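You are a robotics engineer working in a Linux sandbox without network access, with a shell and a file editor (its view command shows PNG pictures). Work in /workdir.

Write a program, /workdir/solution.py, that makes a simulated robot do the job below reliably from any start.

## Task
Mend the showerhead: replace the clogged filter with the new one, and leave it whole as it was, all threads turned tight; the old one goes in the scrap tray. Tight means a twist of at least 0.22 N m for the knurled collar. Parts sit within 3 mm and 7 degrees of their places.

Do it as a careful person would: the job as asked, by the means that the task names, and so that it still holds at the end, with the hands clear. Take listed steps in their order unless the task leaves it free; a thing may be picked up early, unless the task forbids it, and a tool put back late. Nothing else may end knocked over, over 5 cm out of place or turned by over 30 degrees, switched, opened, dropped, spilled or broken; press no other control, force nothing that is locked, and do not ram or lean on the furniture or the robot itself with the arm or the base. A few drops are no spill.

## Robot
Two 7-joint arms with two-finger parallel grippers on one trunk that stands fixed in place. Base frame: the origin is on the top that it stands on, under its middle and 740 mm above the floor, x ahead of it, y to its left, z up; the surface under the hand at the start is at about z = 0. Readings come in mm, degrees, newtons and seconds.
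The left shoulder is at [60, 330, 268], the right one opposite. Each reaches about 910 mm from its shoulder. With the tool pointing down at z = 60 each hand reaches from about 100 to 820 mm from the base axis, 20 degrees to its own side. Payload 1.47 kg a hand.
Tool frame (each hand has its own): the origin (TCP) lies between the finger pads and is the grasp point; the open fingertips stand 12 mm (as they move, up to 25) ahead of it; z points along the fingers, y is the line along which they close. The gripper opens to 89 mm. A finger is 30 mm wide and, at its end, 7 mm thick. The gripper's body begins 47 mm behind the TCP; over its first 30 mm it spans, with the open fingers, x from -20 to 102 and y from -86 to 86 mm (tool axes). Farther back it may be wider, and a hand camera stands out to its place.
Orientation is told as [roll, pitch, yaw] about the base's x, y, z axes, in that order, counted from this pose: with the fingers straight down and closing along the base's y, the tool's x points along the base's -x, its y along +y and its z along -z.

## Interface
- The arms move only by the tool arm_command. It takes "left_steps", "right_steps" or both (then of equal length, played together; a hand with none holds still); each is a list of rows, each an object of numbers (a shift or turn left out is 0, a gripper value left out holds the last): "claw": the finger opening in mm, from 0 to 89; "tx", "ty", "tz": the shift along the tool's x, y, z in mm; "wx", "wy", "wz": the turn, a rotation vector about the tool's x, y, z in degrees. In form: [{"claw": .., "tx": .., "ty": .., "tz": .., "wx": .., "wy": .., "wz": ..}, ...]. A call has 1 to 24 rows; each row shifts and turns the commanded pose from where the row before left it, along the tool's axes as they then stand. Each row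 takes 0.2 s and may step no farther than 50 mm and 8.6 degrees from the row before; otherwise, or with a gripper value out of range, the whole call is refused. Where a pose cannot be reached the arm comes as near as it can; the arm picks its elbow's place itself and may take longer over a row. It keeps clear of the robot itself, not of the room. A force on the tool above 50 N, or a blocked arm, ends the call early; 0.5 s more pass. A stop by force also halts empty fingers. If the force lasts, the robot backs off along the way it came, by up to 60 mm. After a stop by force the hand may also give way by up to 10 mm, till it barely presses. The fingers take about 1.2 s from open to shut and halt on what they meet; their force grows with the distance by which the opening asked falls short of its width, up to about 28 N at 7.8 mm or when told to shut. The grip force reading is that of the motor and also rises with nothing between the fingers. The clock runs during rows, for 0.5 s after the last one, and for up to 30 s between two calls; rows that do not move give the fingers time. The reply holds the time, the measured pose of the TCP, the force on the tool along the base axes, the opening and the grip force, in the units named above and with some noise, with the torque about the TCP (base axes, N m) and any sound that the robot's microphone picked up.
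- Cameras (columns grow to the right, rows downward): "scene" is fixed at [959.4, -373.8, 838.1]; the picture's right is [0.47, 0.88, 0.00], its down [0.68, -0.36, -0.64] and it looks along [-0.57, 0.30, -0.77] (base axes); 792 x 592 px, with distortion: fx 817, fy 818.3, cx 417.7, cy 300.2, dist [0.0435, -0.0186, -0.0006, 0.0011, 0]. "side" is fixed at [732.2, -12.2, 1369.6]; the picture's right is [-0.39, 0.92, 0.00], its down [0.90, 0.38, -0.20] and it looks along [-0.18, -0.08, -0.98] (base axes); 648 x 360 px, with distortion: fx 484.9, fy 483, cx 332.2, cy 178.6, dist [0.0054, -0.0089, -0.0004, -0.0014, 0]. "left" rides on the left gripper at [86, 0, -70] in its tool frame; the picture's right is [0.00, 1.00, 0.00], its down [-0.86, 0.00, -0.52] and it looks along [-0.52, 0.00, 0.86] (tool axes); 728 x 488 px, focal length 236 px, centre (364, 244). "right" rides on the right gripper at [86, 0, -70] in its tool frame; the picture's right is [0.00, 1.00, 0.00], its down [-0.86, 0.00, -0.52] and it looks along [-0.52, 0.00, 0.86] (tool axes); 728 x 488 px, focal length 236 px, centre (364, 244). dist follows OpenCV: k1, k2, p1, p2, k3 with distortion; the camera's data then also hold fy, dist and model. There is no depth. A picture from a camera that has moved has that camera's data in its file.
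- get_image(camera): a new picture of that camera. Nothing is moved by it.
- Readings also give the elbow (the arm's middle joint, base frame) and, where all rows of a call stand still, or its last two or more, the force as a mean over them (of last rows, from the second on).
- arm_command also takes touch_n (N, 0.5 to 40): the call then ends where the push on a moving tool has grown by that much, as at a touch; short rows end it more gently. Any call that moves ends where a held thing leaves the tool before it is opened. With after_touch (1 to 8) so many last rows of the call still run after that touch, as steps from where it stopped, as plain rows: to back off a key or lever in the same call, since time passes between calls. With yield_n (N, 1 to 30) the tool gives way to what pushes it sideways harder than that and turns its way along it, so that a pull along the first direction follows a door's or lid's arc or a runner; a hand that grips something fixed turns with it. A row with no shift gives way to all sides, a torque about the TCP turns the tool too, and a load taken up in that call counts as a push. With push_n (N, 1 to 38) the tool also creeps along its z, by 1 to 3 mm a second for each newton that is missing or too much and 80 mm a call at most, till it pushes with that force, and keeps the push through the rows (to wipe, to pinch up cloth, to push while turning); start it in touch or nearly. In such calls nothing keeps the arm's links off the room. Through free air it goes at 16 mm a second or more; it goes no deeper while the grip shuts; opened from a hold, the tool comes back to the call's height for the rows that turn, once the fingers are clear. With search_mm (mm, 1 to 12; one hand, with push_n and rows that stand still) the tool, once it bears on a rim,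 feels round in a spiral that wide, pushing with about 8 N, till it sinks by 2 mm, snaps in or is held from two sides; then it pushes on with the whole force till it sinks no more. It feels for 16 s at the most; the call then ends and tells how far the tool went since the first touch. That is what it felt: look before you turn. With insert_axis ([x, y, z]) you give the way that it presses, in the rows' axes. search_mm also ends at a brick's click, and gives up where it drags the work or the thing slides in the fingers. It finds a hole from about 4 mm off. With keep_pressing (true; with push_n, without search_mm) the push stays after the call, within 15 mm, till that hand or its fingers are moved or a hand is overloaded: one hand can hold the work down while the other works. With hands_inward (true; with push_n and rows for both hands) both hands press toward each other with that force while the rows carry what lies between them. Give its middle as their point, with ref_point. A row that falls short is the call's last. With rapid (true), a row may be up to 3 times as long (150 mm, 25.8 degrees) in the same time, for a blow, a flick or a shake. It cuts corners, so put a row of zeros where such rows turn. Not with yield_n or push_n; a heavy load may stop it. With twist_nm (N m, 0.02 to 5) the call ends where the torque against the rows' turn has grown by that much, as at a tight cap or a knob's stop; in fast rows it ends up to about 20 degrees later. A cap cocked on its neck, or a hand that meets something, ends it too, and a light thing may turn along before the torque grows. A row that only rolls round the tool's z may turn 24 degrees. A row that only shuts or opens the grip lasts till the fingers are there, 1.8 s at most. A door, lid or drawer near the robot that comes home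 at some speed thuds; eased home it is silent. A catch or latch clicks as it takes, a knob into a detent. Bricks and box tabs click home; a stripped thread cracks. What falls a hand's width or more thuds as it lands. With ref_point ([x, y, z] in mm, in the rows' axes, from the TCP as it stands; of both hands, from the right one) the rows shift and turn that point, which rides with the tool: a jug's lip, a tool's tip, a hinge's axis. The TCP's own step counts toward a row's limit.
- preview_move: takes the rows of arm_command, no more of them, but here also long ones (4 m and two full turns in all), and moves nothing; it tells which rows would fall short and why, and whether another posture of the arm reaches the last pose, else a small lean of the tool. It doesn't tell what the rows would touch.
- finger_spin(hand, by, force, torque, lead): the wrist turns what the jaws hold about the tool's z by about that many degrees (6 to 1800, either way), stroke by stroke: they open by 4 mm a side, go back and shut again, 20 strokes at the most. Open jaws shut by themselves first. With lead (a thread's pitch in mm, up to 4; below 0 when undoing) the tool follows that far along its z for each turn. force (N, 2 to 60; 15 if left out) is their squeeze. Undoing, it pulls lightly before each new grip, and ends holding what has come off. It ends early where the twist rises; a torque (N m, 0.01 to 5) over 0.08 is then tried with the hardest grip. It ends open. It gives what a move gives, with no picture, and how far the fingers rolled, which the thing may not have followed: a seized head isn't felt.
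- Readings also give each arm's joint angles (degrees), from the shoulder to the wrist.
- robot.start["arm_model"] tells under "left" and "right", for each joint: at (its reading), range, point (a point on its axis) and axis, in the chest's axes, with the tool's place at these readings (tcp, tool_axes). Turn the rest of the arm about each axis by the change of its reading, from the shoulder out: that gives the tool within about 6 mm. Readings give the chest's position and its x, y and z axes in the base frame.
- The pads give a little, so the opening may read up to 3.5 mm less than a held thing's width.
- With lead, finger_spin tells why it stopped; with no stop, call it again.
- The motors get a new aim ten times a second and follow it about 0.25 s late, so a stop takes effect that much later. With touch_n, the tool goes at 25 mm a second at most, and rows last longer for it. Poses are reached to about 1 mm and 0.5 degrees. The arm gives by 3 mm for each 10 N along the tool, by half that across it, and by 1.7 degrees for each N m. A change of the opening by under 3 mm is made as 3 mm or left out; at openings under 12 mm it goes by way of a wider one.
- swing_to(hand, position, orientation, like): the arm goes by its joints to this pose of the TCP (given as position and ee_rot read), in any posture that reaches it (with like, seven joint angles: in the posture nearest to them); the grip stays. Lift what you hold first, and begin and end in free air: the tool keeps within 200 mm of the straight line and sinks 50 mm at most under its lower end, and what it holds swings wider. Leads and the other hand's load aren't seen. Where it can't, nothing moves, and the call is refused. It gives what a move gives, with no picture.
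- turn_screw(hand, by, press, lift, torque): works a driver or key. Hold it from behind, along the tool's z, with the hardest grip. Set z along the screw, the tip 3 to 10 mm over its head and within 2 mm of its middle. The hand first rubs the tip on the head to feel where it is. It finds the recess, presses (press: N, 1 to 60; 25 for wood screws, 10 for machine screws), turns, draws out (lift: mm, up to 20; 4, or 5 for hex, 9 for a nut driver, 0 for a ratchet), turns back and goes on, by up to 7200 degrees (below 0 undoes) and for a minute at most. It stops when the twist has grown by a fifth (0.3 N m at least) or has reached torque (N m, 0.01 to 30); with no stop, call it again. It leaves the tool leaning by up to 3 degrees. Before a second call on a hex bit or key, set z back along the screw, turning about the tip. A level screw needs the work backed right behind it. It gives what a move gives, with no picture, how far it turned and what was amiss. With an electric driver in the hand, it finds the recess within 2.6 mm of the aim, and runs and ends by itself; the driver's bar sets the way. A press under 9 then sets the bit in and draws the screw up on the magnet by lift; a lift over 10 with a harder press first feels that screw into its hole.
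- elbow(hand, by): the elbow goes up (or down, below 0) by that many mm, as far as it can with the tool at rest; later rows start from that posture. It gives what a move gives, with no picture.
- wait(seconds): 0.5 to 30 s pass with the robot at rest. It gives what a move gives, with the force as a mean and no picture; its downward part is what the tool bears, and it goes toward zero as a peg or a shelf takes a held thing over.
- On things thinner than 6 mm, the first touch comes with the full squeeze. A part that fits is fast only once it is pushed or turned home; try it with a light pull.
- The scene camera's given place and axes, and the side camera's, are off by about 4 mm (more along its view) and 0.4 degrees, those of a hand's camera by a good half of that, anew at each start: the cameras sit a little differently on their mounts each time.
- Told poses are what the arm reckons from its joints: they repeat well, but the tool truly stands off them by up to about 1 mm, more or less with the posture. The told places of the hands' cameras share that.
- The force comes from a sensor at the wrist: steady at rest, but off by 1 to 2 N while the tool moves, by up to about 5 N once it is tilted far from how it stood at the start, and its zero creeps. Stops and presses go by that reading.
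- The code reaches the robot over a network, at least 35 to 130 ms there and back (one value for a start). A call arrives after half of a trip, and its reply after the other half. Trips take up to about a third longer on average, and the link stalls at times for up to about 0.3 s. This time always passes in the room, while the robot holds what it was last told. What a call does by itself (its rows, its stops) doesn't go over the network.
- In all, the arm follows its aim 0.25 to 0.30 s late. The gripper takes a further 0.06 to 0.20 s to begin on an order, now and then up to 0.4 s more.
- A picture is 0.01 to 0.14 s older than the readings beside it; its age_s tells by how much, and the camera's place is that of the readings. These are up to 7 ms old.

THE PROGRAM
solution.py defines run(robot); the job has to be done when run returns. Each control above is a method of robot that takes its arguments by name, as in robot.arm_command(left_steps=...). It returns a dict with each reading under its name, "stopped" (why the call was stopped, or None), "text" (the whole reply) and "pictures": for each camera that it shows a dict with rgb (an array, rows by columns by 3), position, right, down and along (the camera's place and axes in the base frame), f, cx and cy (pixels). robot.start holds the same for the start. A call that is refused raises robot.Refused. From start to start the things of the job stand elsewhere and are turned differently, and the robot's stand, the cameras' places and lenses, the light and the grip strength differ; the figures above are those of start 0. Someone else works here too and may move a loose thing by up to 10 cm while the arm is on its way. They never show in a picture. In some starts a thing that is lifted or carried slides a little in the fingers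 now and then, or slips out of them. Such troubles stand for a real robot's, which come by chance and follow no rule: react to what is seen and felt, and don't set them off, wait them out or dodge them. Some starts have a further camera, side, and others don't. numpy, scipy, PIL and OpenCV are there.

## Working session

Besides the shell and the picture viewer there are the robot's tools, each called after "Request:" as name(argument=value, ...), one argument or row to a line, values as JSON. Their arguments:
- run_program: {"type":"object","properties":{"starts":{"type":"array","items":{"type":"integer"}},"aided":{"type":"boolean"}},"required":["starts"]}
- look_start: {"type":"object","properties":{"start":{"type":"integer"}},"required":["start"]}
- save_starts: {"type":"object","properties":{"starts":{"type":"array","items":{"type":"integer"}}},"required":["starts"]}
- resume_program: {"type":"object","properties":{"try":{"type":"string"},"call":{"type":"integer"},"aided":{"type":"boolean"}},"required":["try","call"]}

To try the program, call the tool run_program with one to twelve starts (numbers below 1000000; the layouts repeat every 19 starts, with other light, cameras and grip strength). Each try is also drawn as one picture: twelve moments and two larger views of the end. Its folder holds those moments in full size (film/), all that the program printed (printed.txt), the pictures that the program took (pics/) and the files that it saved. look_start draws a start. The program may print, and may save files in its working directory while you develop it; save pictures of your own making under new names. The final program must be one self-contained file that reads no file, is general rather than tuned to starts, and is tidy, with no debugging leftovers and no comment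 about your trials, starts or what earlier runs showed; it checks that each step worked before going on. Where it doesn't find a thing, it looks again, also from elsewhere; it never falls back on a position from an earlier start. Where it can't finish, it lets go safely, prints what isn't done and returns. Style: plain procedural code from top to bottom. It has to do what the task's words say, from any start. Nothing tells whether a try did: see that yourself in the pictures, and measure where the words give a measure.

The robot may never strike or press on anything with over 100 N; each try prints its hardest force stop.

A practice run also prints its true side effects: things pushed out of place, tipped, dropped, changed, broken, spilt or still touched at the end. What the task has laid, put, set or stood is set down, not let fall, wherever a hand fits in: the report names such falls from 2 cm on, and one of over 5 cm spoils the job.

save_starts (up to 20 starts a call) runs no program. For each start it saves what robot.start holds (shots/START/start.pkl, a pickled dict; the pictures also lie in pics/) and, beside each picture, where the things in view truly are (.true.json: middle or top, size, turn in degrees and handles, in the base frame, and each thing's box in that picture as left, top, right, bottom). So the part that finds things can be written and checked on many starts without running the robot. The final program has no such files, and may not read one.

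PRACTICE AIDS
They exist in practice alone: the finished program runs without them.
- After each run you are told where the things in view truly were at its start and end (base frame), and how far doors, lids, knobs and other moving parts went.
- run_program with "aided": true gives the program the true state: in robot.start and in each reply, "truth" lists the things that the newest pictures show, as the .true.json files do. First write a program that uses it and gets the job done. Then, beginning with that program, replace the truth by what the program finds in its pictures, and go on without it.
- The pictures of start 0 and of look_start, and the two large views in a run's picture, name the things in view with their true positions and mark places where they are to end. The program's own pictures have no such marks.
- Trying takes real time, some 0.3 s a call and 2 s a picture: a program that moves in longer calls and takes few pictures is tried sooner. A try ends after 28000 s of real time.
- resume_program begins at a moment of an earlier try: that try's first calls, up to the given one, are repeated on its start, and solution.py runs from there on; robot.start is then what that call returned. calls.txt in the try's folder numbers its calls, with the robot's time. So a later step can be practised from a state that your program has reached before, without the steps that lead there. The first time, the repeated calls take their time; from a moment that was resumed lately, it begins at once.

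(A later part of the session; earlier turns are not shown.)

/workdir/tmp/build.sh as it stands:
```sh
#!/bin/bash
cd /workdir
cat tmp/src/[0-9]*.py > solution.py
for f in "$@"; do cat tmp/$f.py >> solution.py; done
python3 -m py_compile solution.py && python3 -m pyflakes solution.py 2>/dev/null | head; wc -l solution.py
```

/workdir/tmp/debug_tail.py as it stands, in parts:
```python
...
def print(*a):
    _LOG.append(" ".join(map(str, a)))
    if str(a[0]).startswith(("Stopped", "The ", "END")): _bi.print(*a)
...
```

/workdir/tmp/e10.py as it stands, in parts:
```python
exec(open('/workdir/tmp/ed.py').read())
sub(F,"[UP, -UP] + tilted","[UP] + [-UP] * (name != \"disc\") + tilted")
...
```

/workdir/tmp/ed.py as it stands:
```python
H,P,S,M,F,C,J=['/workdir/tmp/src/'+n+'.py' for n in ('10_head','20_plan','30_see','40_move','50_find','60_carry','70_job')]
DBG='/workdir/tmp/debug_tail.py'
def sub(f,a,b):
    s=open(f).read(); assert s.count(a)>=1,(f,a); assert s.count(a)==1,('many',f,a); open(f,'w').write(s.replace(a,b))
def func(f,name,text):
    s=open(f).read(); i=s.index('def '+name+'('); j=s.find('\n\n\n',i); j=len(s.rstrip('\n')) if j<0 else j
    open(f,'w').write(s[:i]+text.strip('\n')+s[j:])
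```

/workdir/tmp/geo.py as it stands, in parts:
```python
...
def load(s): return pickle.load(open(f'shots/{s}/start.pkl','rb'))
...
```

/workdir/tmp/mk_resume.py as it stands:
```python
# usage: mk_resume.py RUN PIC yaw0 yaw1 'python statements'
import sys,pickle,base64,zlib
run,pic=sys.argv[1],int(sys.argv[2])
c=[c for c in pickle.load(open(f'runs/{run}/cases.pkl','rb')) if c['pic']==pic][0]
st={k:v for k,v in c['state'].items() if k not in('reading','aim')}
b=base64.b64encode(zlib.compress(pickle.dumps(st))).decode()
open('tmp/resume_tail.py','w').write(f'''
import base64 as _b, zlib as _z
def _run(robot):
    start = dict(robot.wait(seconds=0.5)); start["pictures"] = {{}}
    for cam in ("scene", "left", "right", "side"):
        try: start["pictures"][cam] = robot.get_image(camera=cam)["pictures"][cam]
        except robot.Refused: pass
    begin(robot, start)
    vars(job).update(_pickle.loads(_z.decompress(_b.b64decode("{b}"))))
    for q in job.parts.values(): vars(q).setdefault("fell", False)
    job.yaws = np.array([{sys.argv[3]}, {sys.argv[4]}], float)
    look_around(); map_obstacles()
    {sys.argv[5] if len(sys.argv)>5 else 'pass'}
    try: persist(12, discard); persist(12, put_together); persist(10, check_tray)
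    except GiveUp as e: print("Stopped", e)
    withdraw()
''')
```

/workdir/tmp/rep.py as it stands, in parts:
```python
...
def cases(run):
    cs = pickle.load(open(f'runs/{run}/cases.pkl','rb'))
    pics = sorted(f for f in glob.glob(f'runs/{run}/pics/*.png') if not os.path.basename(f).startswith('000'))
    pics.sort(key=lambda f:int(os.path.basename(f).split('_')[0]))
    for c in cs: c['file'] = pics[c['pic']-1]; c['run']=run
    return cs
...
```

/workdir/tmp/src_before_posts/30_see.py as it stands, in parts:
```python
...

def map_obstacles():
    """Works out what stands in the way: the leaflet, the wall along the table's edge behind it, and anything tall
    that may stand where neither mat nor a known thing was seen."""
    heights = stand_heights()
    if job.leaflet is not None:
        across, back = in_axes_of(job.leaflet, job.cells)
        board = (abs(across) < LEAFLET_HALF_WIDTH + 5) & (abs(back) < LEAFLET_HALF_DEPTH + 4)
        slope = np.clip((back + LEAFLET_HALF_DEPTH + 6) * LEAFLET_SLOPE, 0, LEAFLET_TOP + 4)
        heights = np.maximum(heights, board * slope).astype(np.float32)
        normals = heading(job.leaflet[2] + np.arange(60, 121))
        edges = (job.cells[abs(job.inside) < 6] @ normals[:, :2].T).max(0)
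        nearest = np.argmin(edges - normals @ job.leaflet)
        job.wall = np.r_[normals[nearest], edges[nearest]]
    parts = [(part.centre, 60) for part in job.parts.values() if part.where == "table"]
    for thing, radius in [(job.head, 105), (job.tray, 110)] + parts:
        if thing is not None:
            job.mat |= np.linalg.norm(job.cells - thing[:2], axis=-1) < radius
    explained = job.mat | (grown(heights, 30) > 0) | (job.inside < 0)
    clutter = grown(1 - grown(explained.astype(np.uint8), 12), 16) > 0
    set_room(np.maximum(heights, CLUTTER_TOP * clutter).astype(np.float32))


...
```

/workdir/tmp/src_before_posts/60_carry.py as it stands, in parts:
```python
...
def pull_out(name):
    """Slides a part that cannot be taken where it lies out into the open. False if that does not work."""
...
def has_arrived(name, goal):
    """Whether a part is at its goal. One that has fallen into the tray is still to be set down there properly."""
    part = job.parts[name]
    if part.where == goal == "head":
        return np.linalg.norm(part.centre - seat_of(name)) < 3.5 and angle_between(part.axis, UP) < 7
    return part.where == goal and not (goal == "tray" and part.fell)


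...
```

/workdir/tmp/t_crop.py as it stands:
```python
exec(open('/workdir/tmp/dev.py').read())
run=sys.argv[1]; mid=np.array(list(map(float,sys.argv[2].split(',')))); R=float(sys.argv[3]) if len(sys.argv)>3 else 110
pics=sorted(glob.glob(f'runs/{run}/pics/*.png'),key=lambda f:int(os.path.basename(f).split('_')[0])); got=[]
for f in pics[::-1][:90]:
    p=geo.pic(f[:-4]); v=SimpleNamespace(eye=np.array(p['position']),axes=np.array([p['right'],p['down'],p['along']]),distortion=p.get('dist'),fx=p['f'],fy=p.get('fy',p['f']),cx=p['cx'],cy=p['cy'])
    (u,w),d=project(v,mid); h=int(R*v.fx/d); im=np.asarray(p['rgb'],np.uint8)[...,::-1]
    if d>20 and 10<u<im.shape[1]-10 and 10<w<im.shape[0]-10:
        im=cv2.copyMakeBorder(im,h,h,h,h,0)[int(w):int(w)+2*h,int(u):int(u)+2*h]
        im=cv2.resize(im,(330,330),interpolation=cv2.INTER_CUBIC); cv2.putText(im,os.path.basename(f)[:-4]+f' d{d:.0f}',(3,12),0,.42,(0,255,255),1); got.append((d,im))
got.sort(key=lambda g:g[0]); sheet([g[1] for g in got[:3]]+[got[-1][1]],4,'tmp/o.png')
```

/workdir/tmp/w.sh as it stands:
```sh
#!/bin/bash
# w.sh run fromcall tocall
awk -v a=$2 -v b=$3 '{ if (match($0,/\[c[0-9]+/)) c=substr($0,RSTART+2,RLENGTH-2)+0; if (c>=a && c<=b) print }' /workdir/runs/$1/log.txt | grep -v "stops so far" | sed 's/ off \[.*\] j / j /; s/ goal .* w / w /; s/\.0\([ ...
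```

```bash
cd /workdir && tmp/w.sh 048_start38 0 400 200 | head -70
```

```text
== [c9 p8 t478] discard [] cpu 2
== [c9 p8 t478] put_together [] cpu 2
travel [c12 p8 t485] right [400,-76,153,0,0,300] j [12,-3,25,133,2,50,-85] elb 7
LOSE [c14 p9 t486] face is not where it was expected [0.13,0.17] [400.3,-75.5,96.2] TRUE [406,-13,20] tilt 164 yaw 175.0
spot [c18 p13 t486] face 0.38 ([407,-9,15.2],[0,0,1])
travel [c21 p13 t499] right [407,-9,153,0,0,260] j [16,6,27,123,-4,51,-35] elb 14
sight [c23 p14 t500] face right [0.87] table [406.8,-10.6,15.2] [-0,-0,-1] TRUE [406,-13,20] tilt 164 yaw 175.0
spot PULL [c27 p18 t500] face [406.8,-10.6,15.2] [-0,-0,-1]
preview: right hand would fall short: row 18,19,20,21,22 (row 18: the arm would meet the other arm; short by 12.0 mm and 8.0 degrees; another posture of the arm reaches the last pose)
make_way left [610,230,340,-0,-0,-124] j [25,18,-19,76,6,87,62] elb [191.9,287,531]
travel [c34 p18 t517] right [405,-22,153,0,25,82] j [21,22,32,103,-24,82,160] elb 47
move [c36 p18 t523] False [404.9,-22.1,32.8,0,25,-278.2] w 59.6 
move [c38 p18 t530] False [504.5,-21.5,33.3,-0.1,24.9,-278.1] w 48.4 
travel [c44 p18 t538] right [507,-11,100,0,0,100] j [10,27,29,107,-16,50,126] elb 53
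sight [c46 p19 t539] face right [0.92] table [507.5,-13.4,15.3] [-0,0,-1] TRUE [508,-13,15] tilt 180 yaw 174.0
spot PULLED [c46 p19 t539] True [507.5,-13.4,15.3] [-0,0,-1] TRUE [508,-13,15] tilt 180 yaw 174.0
Trouble: the face lay too cramped to be taken.
travel [c50 p19 t553] right [509,-24,99,0,55,-80] j [18,26,-2,117,72,60,-136] elb 4
sight [c52 p20 t554] face right [0.96] table [508.4,-14.4,15.2] [0,-0,-1] TRUE [508,-13,15] tilt 180 yaw 174.0
move [c54 p20 t560] False [510.8,-25.4,37.4,0.6,55,-79.5] w 63.1 
sight [c56 p21 t561] face right [0.77] table [507.9,-14.3,15.2] [0,-0.01,-1] TRUE [508,-13,15] tilt 180 yaw 174.0
travel [c60 p21 t571] right [269,-129,111,0,-35,-60] j [34,-10,30,150,-28,61,-39] elb 26
grip  [c62 p22 t572] face [0.81,0.79] in hand [-12,0,22.4] -124.6 change [-0.4,0,0.6] -> [280.6,-148,98.6] TRUE [280,-148,99] tilt 90 yaw -150.0
move [c64 p22 t578] True [269,-128.5,35.2,-0.2,-34.5,-59.7] w 47.2 [280.3,-148,23.5]
sight [c67 p23 t580] face right [0.64,0.65] table [288.1,-162.1,23.6] [0.35,-0.93,-0.1] TRUE [282,-148,23] tilt 96 yaw -151.0
travel [c72 p23 t600] right [291,-171,100,0,-40,110] j [5,-16,4,162,50,57,42] elb 6
sight [c74 p24 t601] face right [0.84] table [282.5,-148.6,23.1] [0.5,-0.86,-0.11] TRUE [282,-148,23] tilt 96 yaw -151.0
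move [c76 p24 t607] False [287,-155.9,34.3,-0.3,-40,-239.8] w 62.4 
sight [c78 p25 t608] face right [0.86] table [282.3,-148,22.9] [0.5,-0.86,-0.1] TRUE [282,-148,23] tilt 96 yaw -151.0
travel [c83 p25 t618] right [322,-185,100,0,56,-240] j [-49,-12,110,147,-40,66,147] elb 55
grip  [c85 p26 t619] face [0.95,0.96] in hand [0.4,0.2,14.6] 55.9 change [0.3,0.2,-0.3] -> [328.1,-195.4,92.3] TRUE [328,-195,93] tilt 0 yaw -139.0
move [c87 p26 t625] True [322.2,-185.7,25.7,0,56.1,-239.8] w 47.6 [328.3,-196.5,17.9]
sight [c90 p27 t628] face right [0.86] table [328.2,-194.8,15.4] [0,-0,1] TRUE [328,-195,15] tilt 0 yaw -138.0
travel [c95 p27 t637] right [328,-195,95,0,0,-240] j [-118,24,142,160,-22,41,103] elb 73
sight [c97 p28 t638] face right [0.82] table [327.7,-194.6,15.3] [0,0,1] TRUE [328,-195,15] tilt 0 yaw -138.0
move [c99 p28 t643] False [327.8,-195,35.8,-0.2,0,-239.9] w 62.4 
sight [c101 p29 t644] face right [0.76] table [328,-195,15.4] [-0,0,1] TRUE [328,-195,15] tilt 0 yaw -138.0
travel [c106 p29 t653] right [378,-37,163,0,-0,-240] j [-105,3,148,131,-2,51,104] elb 8
grip  [c108 p30 t654] face [0.81,0.81] in hand [-0.1,0.1,20.5] -0.1 change [-0.2,0.1,0.3] -> [377.7,-36.2,142.4] TRUE [378,-36,143] tilt 0 yaw -138.0
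sight [c110 p31 t657] disc right [0.9] head [401.4,-76,101.5] [0,-0,1] TRUE [401,-76,102] tilt 0 yaw -1.0
move [c112 p31 t664] True [401.2,-75.3,116.7,0.1,-0.4,-239.8] w 42.8 [400.9,-75.2,96.2]
sight [c115 p32 t666] face right [0.74,0.74] head [401.1,-75.2,96.2] [-0,0,1] TRUE [401,-75,96] tilt 0 yaw -138.0
travel [c119 p32 t677] right [497,-171,92,0,0,-80] j [-114,-16,134,128,17,43,-92] elb 56
sight [c121 p33 t678] collar right [0.7] table [497.4,-170.9,10.4] [-0,0.01,1] TRUE [497,-170,10] tilt 0 yaw 115.0
move [c123 p33 t684] False [497.6,-170.7,24.2,0.1,-0.2,-79.8] w 76.0 
sight [c125 p34 t685] collar right [0.73] table [497.2,-170.7,10.5] [-0.01,0.01,1] TRUE [497,-170,10] tilt 0 yaw 115.0
travel [c129 p34 t692] right [408,-120,152,0,0,-80] j [-102,9,134,137,-8,49,-63] elb 33
grip  [c131 p35 t694] collar [0.74,0.74] in hand [0,0.1,13.9] 0.3 change [-0.3,0.1,0.2] -> [408,-120.2,137.5] TRUE [408,-120,138] tilt 0 yaw 115.0
sight [c133 p36 t696] face right [0.82] head [401.4,-75.3,96.1] [-0,0,1] TRUE [401,-75,96] tilt 0 yaw -138.0
move [c135 p36 t704] True [400.3,-75.5,99,0,0.4,-79.9] w 56.0 [400.4,-75.4,85.1]
sight [c138 p37 t706] collar right [0.64,0.64] head [400.4,-75.3,85.2] [-0,0.01,1] TRUE [400,-75,85] tilt 0 yaw 115.0
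travel [c142 p37 t713] right [400,-76,154,0,0,280] j [-93,4,130,133,-4,50,-60] elb 18
move [c143 p37 t716] False [400.7,-75.7,98.5,0.1,0,-80] w 68.5 
move [c173 p37 t810] True [400.4,-76.1,92.2,0.1,0,-87] w 56.0 
down True [0.56] 79 [400.4 -75.3  79.5] TRUE [400,-75,79] tilt 0 yaw 103.0 TRUE [400,-75,96] tilt 0 yaw -137.0
The collar is tightened with 0.57 N m.
== [c184 p38 t821] check_tray [] cpu 66
tray [c188 p42 t821] [700,-4,172.5] was [694,-4,172.5] [[696,-2,4],None]
== [c188 p42 t821] get_clear [] cpu 67
travel [c190 p42 t827] right [560,-130,340,0,0,161] j [-111,-21,120,82,18,87,28] elb 67
END [c190 p42 t827] cpu 67
```

```bash
cd /workdir && python3 tmp/mk_resume.py 041_start56 30 160 280 'p=job.parts["new filter"]; p.where,p.centre,p.axis,p.misses,p.searches="lost",np.array([400.1,-74.3,158.2]),UP,[np.array([400.1,-74.3,158.2])],0' && tmp/build.sh debug_tail resume_tail stop_tail
```

```text
1888 solution.py
```

Request:
resume_program(
  try="041_start56",
  call=172,
  aided=true,
)

```text
start 56: the program ran to its end; ended at 759 s after 225 calls; force stops 0; side effects: none; picture: runs/049_start56/film.png
truly, at the start (base frame, mm): new filter middle [366.0, -291.0, 30.0], turned 143.0 degrees; spray face middle [400.0, -75.0, 96.0], turned 0.0 degrees; knurled collar middle [400.0, -75.0, 79.0], turned 0.0 degrees; scrap tray top [697.0, 47.0, 4.0], turned -12.0 degrees; leaflet middle [376.0, 107.0, 133.0], turned 0.0 degrees
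truly, at the end (base frame, mm): spray face middle [400.0, -75.0, 96.0], turned -1.0 degrees; knurled collar middle [400.0, -75.0, 79.0], turned 105.0 degrees; clogged filter middle [700.0, 48.0, 34.0], turned 0.0 degrees; scrap tray top [697.0, 47.0, 4.0], turned -12.0 degrees; leaflet middle [376.0, 111.0, 133.0], turned -1.0 degrees; tape measure middle [681.0, 295.0, 33.0], turned 87.0 degrees; scrap tray middle [697.0, 47.0, 14.0], turned -12.0 degrees
truly, parts that move: small spray bottle trigger turns from 0 (shut) to 20 (open) degrees: -0 at the start, -0 to -0 on the way, -0 at the end
The collar is tightened with 0.46 N m.
END [c225 p47 t759] cpu 86
```

```bash
cd /workdir && tmp/w.sh 049_start56 0 400 200 | head -30; python3 - <<'EOF'
import pickle
for r in ('041_start56','049_start56'):
  last=None
  for c in pickle.load(open(f'/workdir/runs/{r}/cases.pkl','rb')):
    l=[(t['centre'],t['yaw']) for t in c['truth'] if t['name']=='leaflet']
    if l and l!=last: print(r,c['pic'],l); last=l
EOF
```

```text
== [c9 p8 t336] discard [] cpu 3
== [c9 p8 t336] put_together [] cpu 3
travel [c12 p8 t342] right [400,-75,153,0,0,220] j [25,-3,12,133,1,49,-4] elb 3
LOSE [c14 p9 t343] new filter is not where it was expected [0.09,0.21] [399.7,-74.9,74] TRUE [144,-4,17] tilt 91 yaw 94.0
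spot [c18 p13 t343] new filter 0.55 ([144,3,17.5],[-1,0,0])
make_way right [460,-280,340,-0,-0,-254] j [1,-15,5,114,1,81,80] elb [35.2,-325.9,565]
ROUTE not clear? [c23 p13 t361] left None low 323 blocked 0 max 10.7 [[559,230,340,-0,-0,-117],[464,0,470,-0,-0,-253],[144,3,470,0,0,-260],[144,3,100,0,0,-260]]
travel [c25 p13 t370] left [144,3,100,0,0,100] j [39,-16,38,154,15,40,-16] elb 50
sight [c27 p14 t371] new filter left [0.55,0.75] table [143.5,-2.4,14.6] [-1,-0.07,-0.05] TRUE [144,-4,17] tilt 91 yaw 94.0
spot PULL [c31 p18 t371] new filter [143.5,-2.4,14.6] [-1,-0.07,-0.05]
preview: right hand would fall short: row 16,17,18,19,20,21,22,23,24 (row 16: the arm would meet the other arm; short by 35.0 mm and 0.0 degrees; no clear posture reaches the last pose from here; it d
make_way left [510,180,340,0,-0,-113] j [9,-1,10,100,0,81,85] elb [105,314,562]
travel [c39 p18 t399] right [143,-2,94,0,4,204] j [33,-18,47,156,18,36,40] elb 67
move [c40 p18 t402] False [143.8,-1.9,26.4,-0.3,3.8,-155.7] w 71.5 
move [c42 p18 t409] False [143.4,-101.6,26.5,-0.2,3.8,-155.5] w 34.8 
travel [c48 p18 t418] right [144,-102,100,0,0,200] j [70,-36,0,171,-0,45,50] elb 1
sight [c50 p19 t419] new filter right [0.71] table [141,-102.5,17.4] [-0.92,-0.4,-0] TRUE [141,-103,17] tilt 91 yaw 113.0
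spot PULLED [c50 p19 t419] True [141,-102.5,17.4] [-0.92,-0.4,-0] TRUE [141,-103,17] tilt 91 yaw 113.0
Trouble: the new filter lay too cramped to be taken.
preview: left hand would fall short: row 16,17,18,19,20,21,22,23,24 (row 16: the arm would meet the other arm; short by 32.0 mm and 11.0 degrees; no clear posture reaches the last pose from here; it d
make_way right [-240,-130,340,-0,0,5] j [134,-23,9,121,4,82,-42] elb [100,-383.9,558]
ROUTE not clear? [c56 p19 t439] left None low 318 blocked 0 max 6.1 [[510,180,340,0,-0,-113],[321,37,340,0,-20,-225],[132,-106,101,0,-40,-337]]
travel [c59 p19 t448] left [132,-106,101,0,-40,23] j [68,23,31,116,-46,77,-32] elb 51
sight [c61 p20 t449] new filter left [0.61,0.84] table [144.9,-101.4,14.9] [-0.92,-0.4,-0.03] TRUE [141,-103,17] tilt 91 yaw 113.0
move [c63 p20 t456] False [136,-105.4,27.1,0,-40,-336.6] w 54.0 
sight [c65 p21 t458] new filter left [0.9] table [145.9,-100.9,14.8] [-0.92,-0.4,-0.03] TRUE [141,-103,17] tilt 91 yaw 113.0
ROUTE not clear? [c68 p21 t462] left new filter low 74 blocked 0 max 5.7 [[136,-105,104,0,-40,-336],[119,-30,186,0,0,-266],[291,-148,186,0,52,-177],[291,-148,116,0,52,-177]]
travel [c71 p21 t472] left [291,-148,116,0,52,-177] j [-63,-26,140,120,-52,47,124] elb 71
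grip  [c73 p22 t474] new filter [0.82,0.82] in hand [-0.3,0.2,18.1] 51.7 change [0.6,0.2,1.8] -> [305.2,-147.1,104.6] TRUE [303,-148,109] tilt 1 yaw -53.0
move [c75 p22 t480] True [292,-147.7,37.3,0.1,51.7,-176.4] w 35.3 [306,-147.1,25.9]
041_start56 9 [([376.0, 107.0, 133.0], 0.0)]
041_start56 31 [([376.0, 108.0, 133.0], 0.0)]
049_start56 9 [([376.0, 108.0, 133.0], 0.0)]
049_start56 19 [([376.0, 111.0, 133.0], -1.0)]
```

```bash
cd /workdir && python3 tmp/mk_resume.py 038_start52 25 190 310 'p=job.parts["old filter"]; p.where,p.centre,p.axis,p.misses,p.searches,p.fell="lost",np.array([171.6,-131.8,89]),UP,[np.array([171.6,-131.8,89])],0,True' && tmp/build.sh debug_tail resume_tail stop_tail
```

```text
1888 solution.py
```

Request:
resume_program(
  try="038_start52",
  call=161,
  aided=true,
)

```text
start 52: the program ran to its end; ended at 384 s after 49 calls; force stops 0; side effects: none; picture: runs/050_start52/film.png
truly, at the start (base frame, mm): new filter middle [272.0, 133.0, 30.0], turned -155.0 degrees; spray face middle [175.0, 50.0, 96.0], turned -90.0 degrees; knurled collar middle [175.0, 50.0, 79.0], turned -90.0 degrees; scrap tray top [172.0, -130.0, 4.0], turned -58.0 degrees; leaflet middle [492.0, 64.0, 133.0], turned -89.0 degrees; tape measure middle [545.0, -230.0, 33.0], turned -3.0 degrees; small spray bottle trigger middle [596.0, -461.0, 180.0], turned to -0.0 degrees (shut 0.0, open 20.0)
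truly, at the end (base frame, mm): new filter middle [272.0, 133.0, 30.0], turned -155.0 degrees; diffuser disc middle [320.0, -142.0, 5.0], turned -110.0 degrees; spray face middle [79.0, 122.0, 15.0], turned -110.0 degrees; knurled collar middle [296.0, -21.0, 10.0], turned 6.0 degrees; clogged filter middle [162.0, -128.0, 21.0], turned -115.0 degrees; scrap tray top [168.0, -130.0, 4.0], turned -58.0 degrees; leaflet middle [492.0, 64.0, 133.0], turned -89.0 degrees; scrap tray middle [168.0, -130.0, 14.0], turned -58.0 degrees; tape measure middle [545.0, -230.0, 33.0], turned -3.0 degrees
truly, parts that move: small spray bottle trigger turns from 0 (shut) to 20 (open) degrees: -0 at the start, -0 to -0 on the way, -0 at the end
Stopped no slide
END [c49 p22 t384] cpu 26
```

```bash
cd /workdir && tmp/w.sh 050_start52 0 400 200 | head -30; python3 tmp/t_pull.py 050_start52 "old filter" | tail -22; python3 tmp/t_crop.py 050_start52 165,-128,20 2>&1 | tail -2
```

```text
== [c9 p8 t317] discard [] cpu 3
spot [c13 p12 t317] old filter 0.35 ([147,-104,21.5],[1,0,0])
travel [c16 p12 t331] right [147,-104,100,0,0,240] j [54,-38,19,171,16,46,-2] elb 53
sight [c18 p13 t332] old filter right [0.68] tray [140.7,-107.4,21.5] [-0.99,0.14,-0] TRUE [141,-107,21] tilt 91 yaw -105.0
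spot PULL [c22 p17 t332] old filter [140.7,-107.4,21.5] [-0.99,0.14,-0]
preview: left hand would fall short: row 16,17,18,19,20,21,22,23,24 (row 16: the arm would meet the other arm; short by 26.0 mm and 1.0 degrees; no clear posture reaches the last pose from here; it do
make_way right [460,-180,340,0,-0,-219] j [12,-10,7,109,1,81,58] elb [59.9,-322.8,565.9]
travel [c28 p17 t349] left [150,-111,99,0,17,161] j [23,10,61,136,-40,38,96] elb 42
move [c29 p17 t352] False [151,-110.4,38.9,-0.1,17,-198.7] w 60.0 
move [c31 p17 t356] False [171.8,-132.2,39.1,-0.1,17,-198.7] w 35.2 
preview: right hand would fall short: row 19,20,21,22,23,24 (row 19: the arm would meet the other arm; short by 13.0 mm and 0.0 degrees; no clear posture reaches the last pose from here; it does with 
make_way left [410,230,340,-0,-0,-142] j [2,-23,11,120,4,82,49] elb [-4.8,321.9,558.1]
travel [c40 p17 t372] right [162,-129,100,0,0,140] j [37,-46,32,173,29,52,82] elb 106
sight [c42 p18 t373] old filter right [0.57,0.52] tray [161.4,-128.2,21.5] [-0.95,0.31,-0] TRUE [162,-128,21] tilt 91 yaw -115.0
spot PULLED [c42 p18 t373] True [161.4,-128.2,21.5] [-0.95,0.31,-0] TRUE [162,-128,21] tilt 91 yaw -115.0
Trouble: the old filter lay too cramped to be taken.
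spot PULL [c46 p22 t373] old filter [161.4,-128.2,21.5] [-0.95,0.31,-0]
spot PULLED [c46 p22 t373] False [161.4,-128.2,21.5] [-0.95,0.31,-0] TRUE [162,-128,21] tilt 91 yaw -115.0
Stopped no slide
== [c46 p22 t373] get_clear [] cpu 25
travel [c49 p22 t384] right [310,-80,340,0,0,136] j [20,-26,20,122,9,83,80] elb 53
END [c49 p22 t384] cpu 26
 [ 112.   23.    4.    8.   29.    0.]
 [ -45.   23.   35.   37.   37.    1.]
 [  22.   23.   26.    4.   31.    0.]
 [  45.   23.   17.    0.   32.    0.]
 [  68.   23.    4.    8.   32.    0.]
 [  90.   23.    0.   26.   34.    0.]
 [ 158.   23.    0.   26.   34.    0.]
 [ 180.   23.    4.   20.   56.    0.]
 [-158.   23.    0.   26.   60.    0.]
 [-135.   23.    0.   29.   62.    0.]
 [-112.   23.    4.   17.   42.    0.]]
left 48 109 4 [[164.0, -109.0, 42.0, 0.0, -40.0, 176.0], [161.0, -109.0, 42.0, 0.0, 36.0, 354.0], [162.0, -110.0, 42.0, 0.0, 43.0, 353.0]] [12. 13. 15.]
left 60 397 13 [[160.0, -112.0, 35.0, 0.0, 1.0, 167.0], [161.0, -111.0, 38.0, 0.0, -14.0, 349.0], [150.0, -111.0, 39.0, 0.0, 17.0, 161.0]] [5. 7. 8.]
left 72 1112 126 [[136.0, -111.0, 33.0, 0.0, -1.0, 215.0], [137.0, -109.0, 33.0, 0.0, 1.0, 28.0], [148.0, -105.0, 33.0, 0.0, -2.0, 200.0]] [5. 5. 5.]
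left 84 978 170 [[134.0, -113.0, 29.0, 0.0, 0.0, 39.0], [151.0, -97.0, 29.0, 0.0, -1.0, 43.0], [135.0, -112.0, 29.0, 0.0, 1.0, 215.0]] [1. 1. 1.]
right 48 109 1 [[156.0, -110.0, 41.0, 0.0, -18.0, 349.0], [132.0, -107.0, 38.0, 0.0, 1.0, 176.0], [159.0, -111.0, 38.0, 0.0, 1.0, 348.0]] [   9. 1000. 1000.]
right 60 427 4 [[161.0, -115.0, 39.0, 0.0, -22.0, 341.0], [151.0, -111.0, 39.0, 0.0, 19.0, 159.0], [154.0, -115.0, 39.0, 0.0, 19.0, 152.0]] [9. 9. 9.]
right 72 1148 49 [[145.0, -104.0, 34.0, 0.0, -5.0, 223.0], [143.0, -106.0, 34.0, 0.0, -8.0, 220.0], [141.0, -107.0, 35.0, 0.0, -10.0, 215.0]] [6. 6. 7.]
right 84 1025 67 [[145.0, -104.0, 30.0, 0.0, -7.0, 220.0], [148.0, -99.0, 32.0, 0.0, -13.0, 228.0], [141.0, -107.0, 34.0, 0.0, -26.0, 216.0]] [2. 3. 5.]
('left', 60, array([ 159.82022847, -113.86043663,   36.96815942,    0.        ,
          6.89609941,  341.31428977]), array([ 181.0334319 , -135.07364007,   36.96815942,    0.        ,
          6.89609941,  341.31428977]))
```

```bash
cd /workdir && python3 - <<'EOF'
exec(open('/workdir/tmp/ed.py').read())
sub(C,'''        map_obstacles()
        if part.misses and part.where != "head" and pull_out(name):
''','''        map_obstacles()
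        part.fell = False
        if part.misses and part.where != "head" and pull_out(name):
''')
sub(C,'''    """Whether a part is at its goal. One that has fallen into the tray is still to be set down there properly."""''','''    """Whether a part is at its goal. One that fell into the tray is still to be set down there, if a hand fits in."""''')
EOF
tmp/build.sh debug_tail resume_tail stop_tail; grep -n "TEST SLIP\|LOSE" runs/044_start201/printed.txt | head; sed -n 1,400p runs/044_start201/printed.txt | head -40; grep -n "" runs/044_start201/calls.txt | sed -n 130,200p | cut -c1-100
```

```text
1889 solution.py
Trouble: the disc slipped out of the fingers.
Trouble: the right arm was held up: stopped in row 1 (left hand): the held thing left the tool; the commanded pose is now the measured one.
Trouble: the old filter slipped out of the fingers.
Trouble: the old filter cannot be taken where it seems to be.
Trouble: the old filter cannot be taken where it seems to be.
Trouble: the old filter cannot be taken where it seems to be.
The collar is tightened with 0.49 N m.
Stopped: the old filter was not found. Not done: getting the clogged filter into the scrap tray.
130:130 248.9 s arm_command
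131:131 249.9 s wait
132:132 250.0 s get_image
133:133 253.5 s arm_command
134:134 254.2 s preview_move
135:135 256.7 s arm_command
136:136 257.7 s wait
137:137 257.8 s get_image
138:138 259.0 s arm_command
139:139 261.4 s arm_command
140:140 262.8 s arm_command
141:141 264.6 s arm_command
142:142 265.4 s preview_move
143:143 266.5 s preview_move
144:144 267.3 s arm_command
145:145 268.1 s preview_move
146:146 269.1 s preview_move
147:147 275.1 s arm_command
148:148 276.3 s arm_command
149:149 276.4 s preview_move
150:150 276.5 s preview_move
151:151 278.1 s elbow
152:152 279.1 s preview_move
153:153 281.3 s arm_command
154:154 281.4 s preview_move
155:155 285.2 s arm_command
156:156 287.7 s wait
157:157 289.6 s arm_command
158:158 289.6 s get_image
159:159 290.0 s get_image
160:160 290.3 s get_image
161:161 290.5 s get_image
162:162 298.3 s arm_command
163:163 299.7 s preview_move
164:164 304.7 s arm_command
165:165 305.8 s wait
166:166 305.8 s get_image
167:167 311.1 s get_image
168:168 311.5 s get_image
169:169 311.7 s get_image
170:170 312.0 s get_image
171:171 313.4 s preview_move
172:172 317.2 s arm_command
173:173 318.0 s preview_move
174:174 323.4 s arm_command
175:175 325.1 s elbow
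176:176 325.2 s get_image
177:177 325.6 s get_image
178:178 325.9 s get_image
179:179 326.1 s get_image
180:180 333.8 s preview_move
181:181 335.2 s arm_command
182:182 336.4 s elbow
183:183 337.2 s preview_move
184:184 339.4 s arm_command
185:185 339.4 s get_image
186:186 339.9 s get_image
187:187 340.1 s get_image
188:188 340.4 s get_image
189:189 348.0 s preview_move
190:190 349.5 s arm_command
191:191 350.2 s preview_move
192:192 352.0 s arm_command
193:193 352.1 s get_image
194:194 352.5 s get_image
195:195 352.8 s get_image
196:196 353.0 s get_image
197:197 360.2 s arm_command
198:198 361.7 s preview_move
199:199 366.0 s arm_command
200:200 367.0 s wait
```

Request:
resume_program(
  try="038_start52",
  call=161,
  aided=true,
)

```text
start 52: the program ran to its end; ended at 685 s after 200 calls; force stops 0; side effects: none; picture: runs/051_start52/film.png
truly, at the start (base frame, mm): new filter middle [272.0, 133.0, 30.0], turned -155.0 degrees; spray face middle [175.0, 50.0, 96.0], turned -90.0 degrees; knurled collar middle [175.0, 50.0, 79.0], turned -90.0 degrees; scrap tray top [172.0, -130.0, 4.0], turned -58.0 degrees; leaflet middle [492.0, 64.0, 133.0], turned -89.0 degrees; tape measure middle [545.0, -230.0, 33.0], turned -3.0 degrees; small spray bottle trigger middle [596.0, -461.0, 180.0], turned to -0.0 degrees (shut 0.0, open 20.0)
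truly, at the end (base frame, mm): spray face middle [176.0, 50.0, 96.0], turned -110.0 degrees; knurled collar middle [175.0, 50.0, 79.0], turned -8.0 degrees; clogged filter middle [161.0, -129.0, 21.0], turned -113.0 degrees; scrap tray top [168.0, -130.0, 4.0], turned -58.0 degrees; leaflet middle [492.0, 64.0, 133.0], turned -89.0 degrees; scrap tray middle [168.0, -130.0, 14.0], turned -58.0 degrees; tape measure middle [545.0, -230.0, 33.0], turned -3.0 degrees
truly, parts that move: small spray bottle trigger turns from 0 (shut) to 20 (open) degrees: -0 at the start, -0 to -0 on the way, -0 at the end
The collar is tightened with 0.59 N m.
END [c200 p43 t685] cpu 65
```

```bash
cd /workdir && tail -3 runs/044_start201/calls.txt; grep -n "hand \w* \[" runs/045_start201/log.txt; tail -12 runs/045_start201/log.txt | cut -c1-160; python3 - <<'EOF'
import pickle
cs=pickle.load(open('/workdir/runs/045_start201/cases.pkl','rb')); print([(c['pic'],c['subject']) for c in cs][-3:])
EOF
```

```text
530 969.3 s preview_move
531 975.4 s arm_command
532 978.0 s arm_command
9:   hand left [ 60. 180.] [0.0, 240.0]
   sight [c317 p66 t537] collar left [0.64, 0.64] head [225.5, 0.1, 85.0] [0.0, 0.0, 1.0] TRUE [225.0, 0.0, 85.0] tilt 0 yaw 30.0
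   travel [c321 p66 t543] left [225.0, 0.0, 154.0, 0.0, 0.0, 180.0] off [0.3, 0.0, 0.3, -0.1, -0.1, 0.0] j [40.0, -15.0, 22.0, 144.0, 7.0, 50.0, 58.0] elb 29
      move [c322 p66 t546] False [225.5, -0.2, 98.6, -0.1, -0.2, 180.0] goal [224.9, 0.2, 98.9, 0.0, 0.0, 180.0] F [-1.0, -0.1, -0.4] T [0.03, -0.15, 0.0] w 68.
      move [c352 p66 t640] True [225.2, 0.1, 92.7, 0.0, 0.2, 175.7] goal [224.9, 0.2, 91.3, 0.0, 0.0, 60.0] F [-0.2, 1.8, -0.2] T [-0.24, -0.21, -0.03] w 58.0 
   down True [0.61] 79 [2.25e+02 1.00e-01 7.76e+01] TRUE [225.0, 0.0, 79.0] tilt 0 yaw 20.0 TRUE [225.0, 0.0, 96.0] tilt 0 yaw -96.0
The collar is tightened with 0.52 N m.
== [c362 p67 t650] check_tray [] cpu 111
   tray [c366 p71 t650] [88.0, -166.0, 55.0] was [86.0, -170.0, 55.0] [[88.0, -162.0, 4.0], None]
== [c366 p71 t650] get_clear [] cpu 112
   travel [c369 p71 t657] left [360.0, 130.0, 340.0, 0.0, 0.0, -136.0] off [-0.4, 1.0, -0.2, 0.0, -0.2, 0.3] j [14.0, -24.0, 15.0, 121.0, 6.0, 82.0, 72.0] elb 3
The new filter is in, the showerhead is whole and tight, and the clogged filter is in the scrap tray.
END [c369 p71 t657] cpu 113
[(65, 'face'), (66, 'collar'), (67, 'collar')]
```

```bash
cd /workdir && python3 tmp/mk_resume.py 045_start201 25 60 180 'pass' 2>&1 | tail -1; python3 - <<'EOF'
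import pickle
cs=pickle.load(open('/workdir/runs/045_start201/cases.pkl','rb'))
for c in cs[:22]: print(c['pic'],c['subject'],{k:(p.where,None if p.centre is None else p.centre.round().tolist()) for k,p in c['state']['parts'].items()})
EOF
python3 - <<'EOF'
import json,glob
fs=sorted(glob.glob('/workdir/runs/044_start201/pics/*_scene.png')); print(fs[:12])
EOF
```

```text
IndexError: list index out of range
9 face {'collar': ('head', [225.0, -1.0, 79.0]), 'face': ('head', [225.0, -1.0, 96.0]), 'disc': ('head', [225.0, -1.0, 102.0]), 'old filter': ('head', [225.0, -1.0, 74.0]), 'new filter': ('table', [323.0, 69.0, 30.0])}
10 face {'collar': ('head', [225.0, -1.0, 79.0]), 'face': ('head', [225.0, -1.0, 96.0]), 'disc': ('head', [225.0, -1.0, 102.0]), 'old filter': ('head', [225.0, -1.0, 74.0]), 'new filter': ('table', [323.0, 69.0, 30.0])}
11 face {'collar': ('head', [225.0, -1.0, 79.0]), 'face': ('head', [225.0, -1.0, 96.0]), 'disc': ('head', [225.0, -1.0, 102.0]), 'old filter': ('head', [225.0, -1.0, 74.0]), 'new filter': ('table', [323.0, 69.0, 30.0])}
12 face {'collar': ('head', [225.0, -1.0, 79.0]), 'face': ('head', [225.0, -1.0, 96.0]), 'disc': ('head', [225.0, -1.0, 102.0]), 'old filter': ('head', [225.0, -1.0, 74.0]), 'new filter': ('table', [323.0, 69.0, 30.0])}
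13 face {'collar': ('head', [225.0, -1.0, 79.0]), 'face': ('head', [225.0, -1.0, 96.0]), 'disc': ('head', [225.0, -1.0, 102.0]), 'old filter': ('head', [225.0, -1.0, 74.0]), 'new filter': ('table', [323.0, 69.0, 30.0])}
14 collar {'collar': ('hand', [0.0, 0.0, 14.0]), 'face': ('head', [225.0, 0.0, 96.0]), 'disc': ('head', [225.0, 0.0, 102.0]), 'old filter': ('head', [225.0, 0.0, 74.0]), 'new filter': ('table', [323.0, 69.0, 30.0])}
15 collar {'collar': ('table', [321.0, -96.0, 10.0]), 'face': ('head', [225.0, 0.0, 96.0]), 'disc': ('head', [225.0, 0.0, 102.0]), 'old filter': ('head', [225.0, 0.0, 74.0]), 'new filter': ('table', [323.0, 69.0, 30.0])}
16 face {'collar': ('table', [321.0, -96.0, 10.0]), 'face': ('head', [225.0, 0.0, 96.0]), 'disc': ('head', [225.0, 0.0, 102.0]), 'old filter': ('head', [225.0, 0.0, 74.0]), 'new filter': ('table', [323.0, 69.0, 30.0])}
17 face {'collar': ('table', [321.0, -96.0, 10.0]), 'face': ('hand', [0.0, -0.0, 20.0]), 'disc': ('head', [225.0, 0.0, 102.0]), 'old filter': ('head', [225.0, 0.0, 74.0]), 'new filter': ('table', [323.0, 69.0, 30.0])}
18 face {'collar': ('table', [321.0, -96.0, 10.0]), 'face': ('table', [249.0, 121.0, 15.0]), 'disc': ('head', [225.0, 0.0, 102.0]), 'old filter': ('head', [225.0, 0.0, 74.0]), 'new filter': ('table', [323.0, 69.0, 30.0])}
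19 disc {'collar': ('table', [321.0, -96.0, 10.0]), 'face': ('table', [249.0, 121.0, 15.0]), 'disc': ('head', [225.0, 0.0, 102.0]), 'old filter': ('head', [225.0, 0.0, 74.0]), 'new filter': ('table', [323.0, 69.0, 30.0])}
20 disc {'collar': ('table', [321.0, -96.0, 10.0]), 'face': ('table', [249.0, 121.0, 15.0]), 'disc': ('hand', [-1.0, -0.0, 21.0]), 'old filter': ('head', [225.0, 0.0, 74.0]), 'new filter': ('table', [323.0, 69.0, 30.0])}
21 disc {'collar': ('table', [321.0, -96.0, 10.0]), 'face': ('table', [249.0, 121.0, 15.0]), 'disc': ('table', [250.0, -192.0, 4.0]), 'old filter': ('head', [225.0, 0.0, 74.0]), 'new filter': ('table', [323.0, 69.0, 30.0])}
22 old filter {'collar': ('table', [321.0, -96.0, 10.0]), 'face': ('table', [249.0, 121.0, 15.0]), 'disc': ('table', [250.0, -192.0, 5.0]), 'old filter': ('head', [225.0, 0.0, 74.0]), 'new filter': ('table', [323.0, 69.0, 30.0])}
23 old filter {'collar': ('table', [321.0, -96.0, 10.0]), 'face': ('table', [249.0, 121.0, 15.0]), 'disc': ('table', [250.0, -192.0, 5.0]), 'old filter': ('hand', [0.0, 0.0, 34.0]), 'new filter': ('table', [323.0, 69.0, 30.0])}
26 old filter {'collar': ('table', [321.0, -96.0, 10.0]), 'face': ('table', [249.0, 121.0, 15.0]), 'disc': ('table', [250.0, -192.0, 5.0]), 'old filter': ('tray', [97.0, -154.0, 34.0]), 'new filter': ('table', [323.0, 69.0, 30.0])}
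27 new filter {'collar': ('table', [321.0, -96.0, 10.0]), 'face': ('table', [249.0, 121.0, 15.0]), 'disc': ('table', [250.0, -192.0, 5.0]), 'old filter': ('tray', [97.0, -154.0, 34.0]), 'new filter': ('table', [323.0, 69.0, 30.0])}
28 new filter {'collar': ('table', [321.0, -96.0, 10.0]), 'face': ('table', [249.0, 121.0, 15.0]), 'disc': ('table', [250.0, -192.0, 5.0]), 'old filter': ('tray', [97.0, -154.0, 34.0]), 'new filter': ('table', [319.0, 69.0, 30.0])}
29 new filter {'collar': ('table', [321.0, -96.0, 10.0]), 'face': ('table', [249.0, 121.0, 15.0]), 'disc': ('table', [250.0, -192.0, 5.0]), 'old filter': ('tray', [97.0, -154.0, 34.0]), 'new filter': ('head', [225.0, 0.0, 74.0])}
34 new filter {'collar': ('table', [321.0, -96.0, 10.0]), 'face': ('table', [249.0, 121.0, 15.0]), 'disc': ('table', [250.0, -192.0, 5.0]), 'old filter': ('tray', [97.0, -154.0, 34.0]), 'new filter': ('head', [225.0, 0.0, 74.0])}
39 new filter {'collar': ('table', [321.0, -96.0, 10.0]), 'face': ('table', [249.0, 121.0, 15.0]), 'disc': ('table', [250.0, -192.0, 5.0]), 'old filter': ('tray', [97.0, -154.0, 34.0]), 'new filter': ('table', [316.0, 65.0, 30.0])}
40 new filter {'collar': ('table', [321.0, -96.0, 10.0]), 'face': ('table', [249.0, 121.0, 15.0]), 'disc': ('table', [250.0, -192.0, 5.0]), 'old filter': ('tray', [97.0, -154.0, 34.0]), 'new filter': ('table', [318.0, 71.0, 30.0])}
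['/workdir/runs/044_start201/pics/000_scene.png', '/workdir/runs/044_start201/pics/010_scene.png', '/workdir/runs/044_start201/pics/014_scene.png', '/workdir/runs/044_start201/pics/151_scene.png', '/workdir/runs/044_start201/pics/187_scene.png', '/workdir/runs/044_start201/pics/197_scene.png', '/workdir/runs/044_start201/pics/206_scene.png', '/workdir/runs/044_start201/pics/215_scene.png', '/workdir/runs/044_start201/pics/223_scene.png', '/workdir/runs/044_start201/pics/232_scene.png', '/workdir/runs/044_start201/pics/240_scene.png', '/workdir/runs/044_start201/pics/248_scene.png']
```

```bash
cd /workdir && python3 tmp/mk_resume.py 045_start201 67 60 180 'globals()["put_together"]=lambda: None; p=job.parts["old filter"]; p.where,p.centre,p.axis,p.misses,p.searches,p.fell="lost",np.array([120,-100,150.]),UP,[np.array([120,-100,150.])],0,True' && tmp/build.sh debug_tail resume_tail
```

```text
1886 solution.py
```

Request:
resume_program(
  try="044_start201",
  call=532,
  aided=true,
)

```text
start 201: the program ran to its end; ended at 1900 s after 477 calls; force stops 0; side effects: none; picture: runs/052_start201/film.png
truly, at the start (base frame, mm): new filter middle [319.0, 69.0, 30.0], turned -45.0 degrees; spray face middle [225.0, 0.0, 96.0], turned -90.0 degrees; knurled collar middle [225.0, 0.0, 79.0], turned -90.0 degrees; scrap tray top [88.0, -162.0, 4.0], turned -123.0 degrees; leaflet middle [532.0, 22.0, 133.0], turned -84.0 degrees; tape measure middle [595.0, -280.0, 33.0], turned -3.0 degrees
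truly, at the end (base frame, mm): spray face middle [225.0, 0.0, 96.0], turned -90.0 degrees; knurled collar middle [225.0, 0.0, 79.0], turned 21.0 degrees; clogged filter middle [29.0, -86.0, 17.0], turned -98.0 degrees; scrap tray top [88.0, -162.0, 4.0], turned -123.0 degrees; leaflet middle [532.0, 22.0, 133.0], turned -84.0 degrees; tape measure middle [595.0, -280.0, 33.0], turned -3.0 degrees; small spray bottle trigger middle [645.0, -511.0, 180.0], turned to -0.0 degrees (shut 0.0, open 20.0)
truly, parts that move: small spray bottle trigger turns from 0 (shut) to 20 (open) degrees: -0 at the start, -0 to -0 on the way, -0 at the end
Stopped the old filter was not found
END [c477 p162 t1900] cpu 434
```

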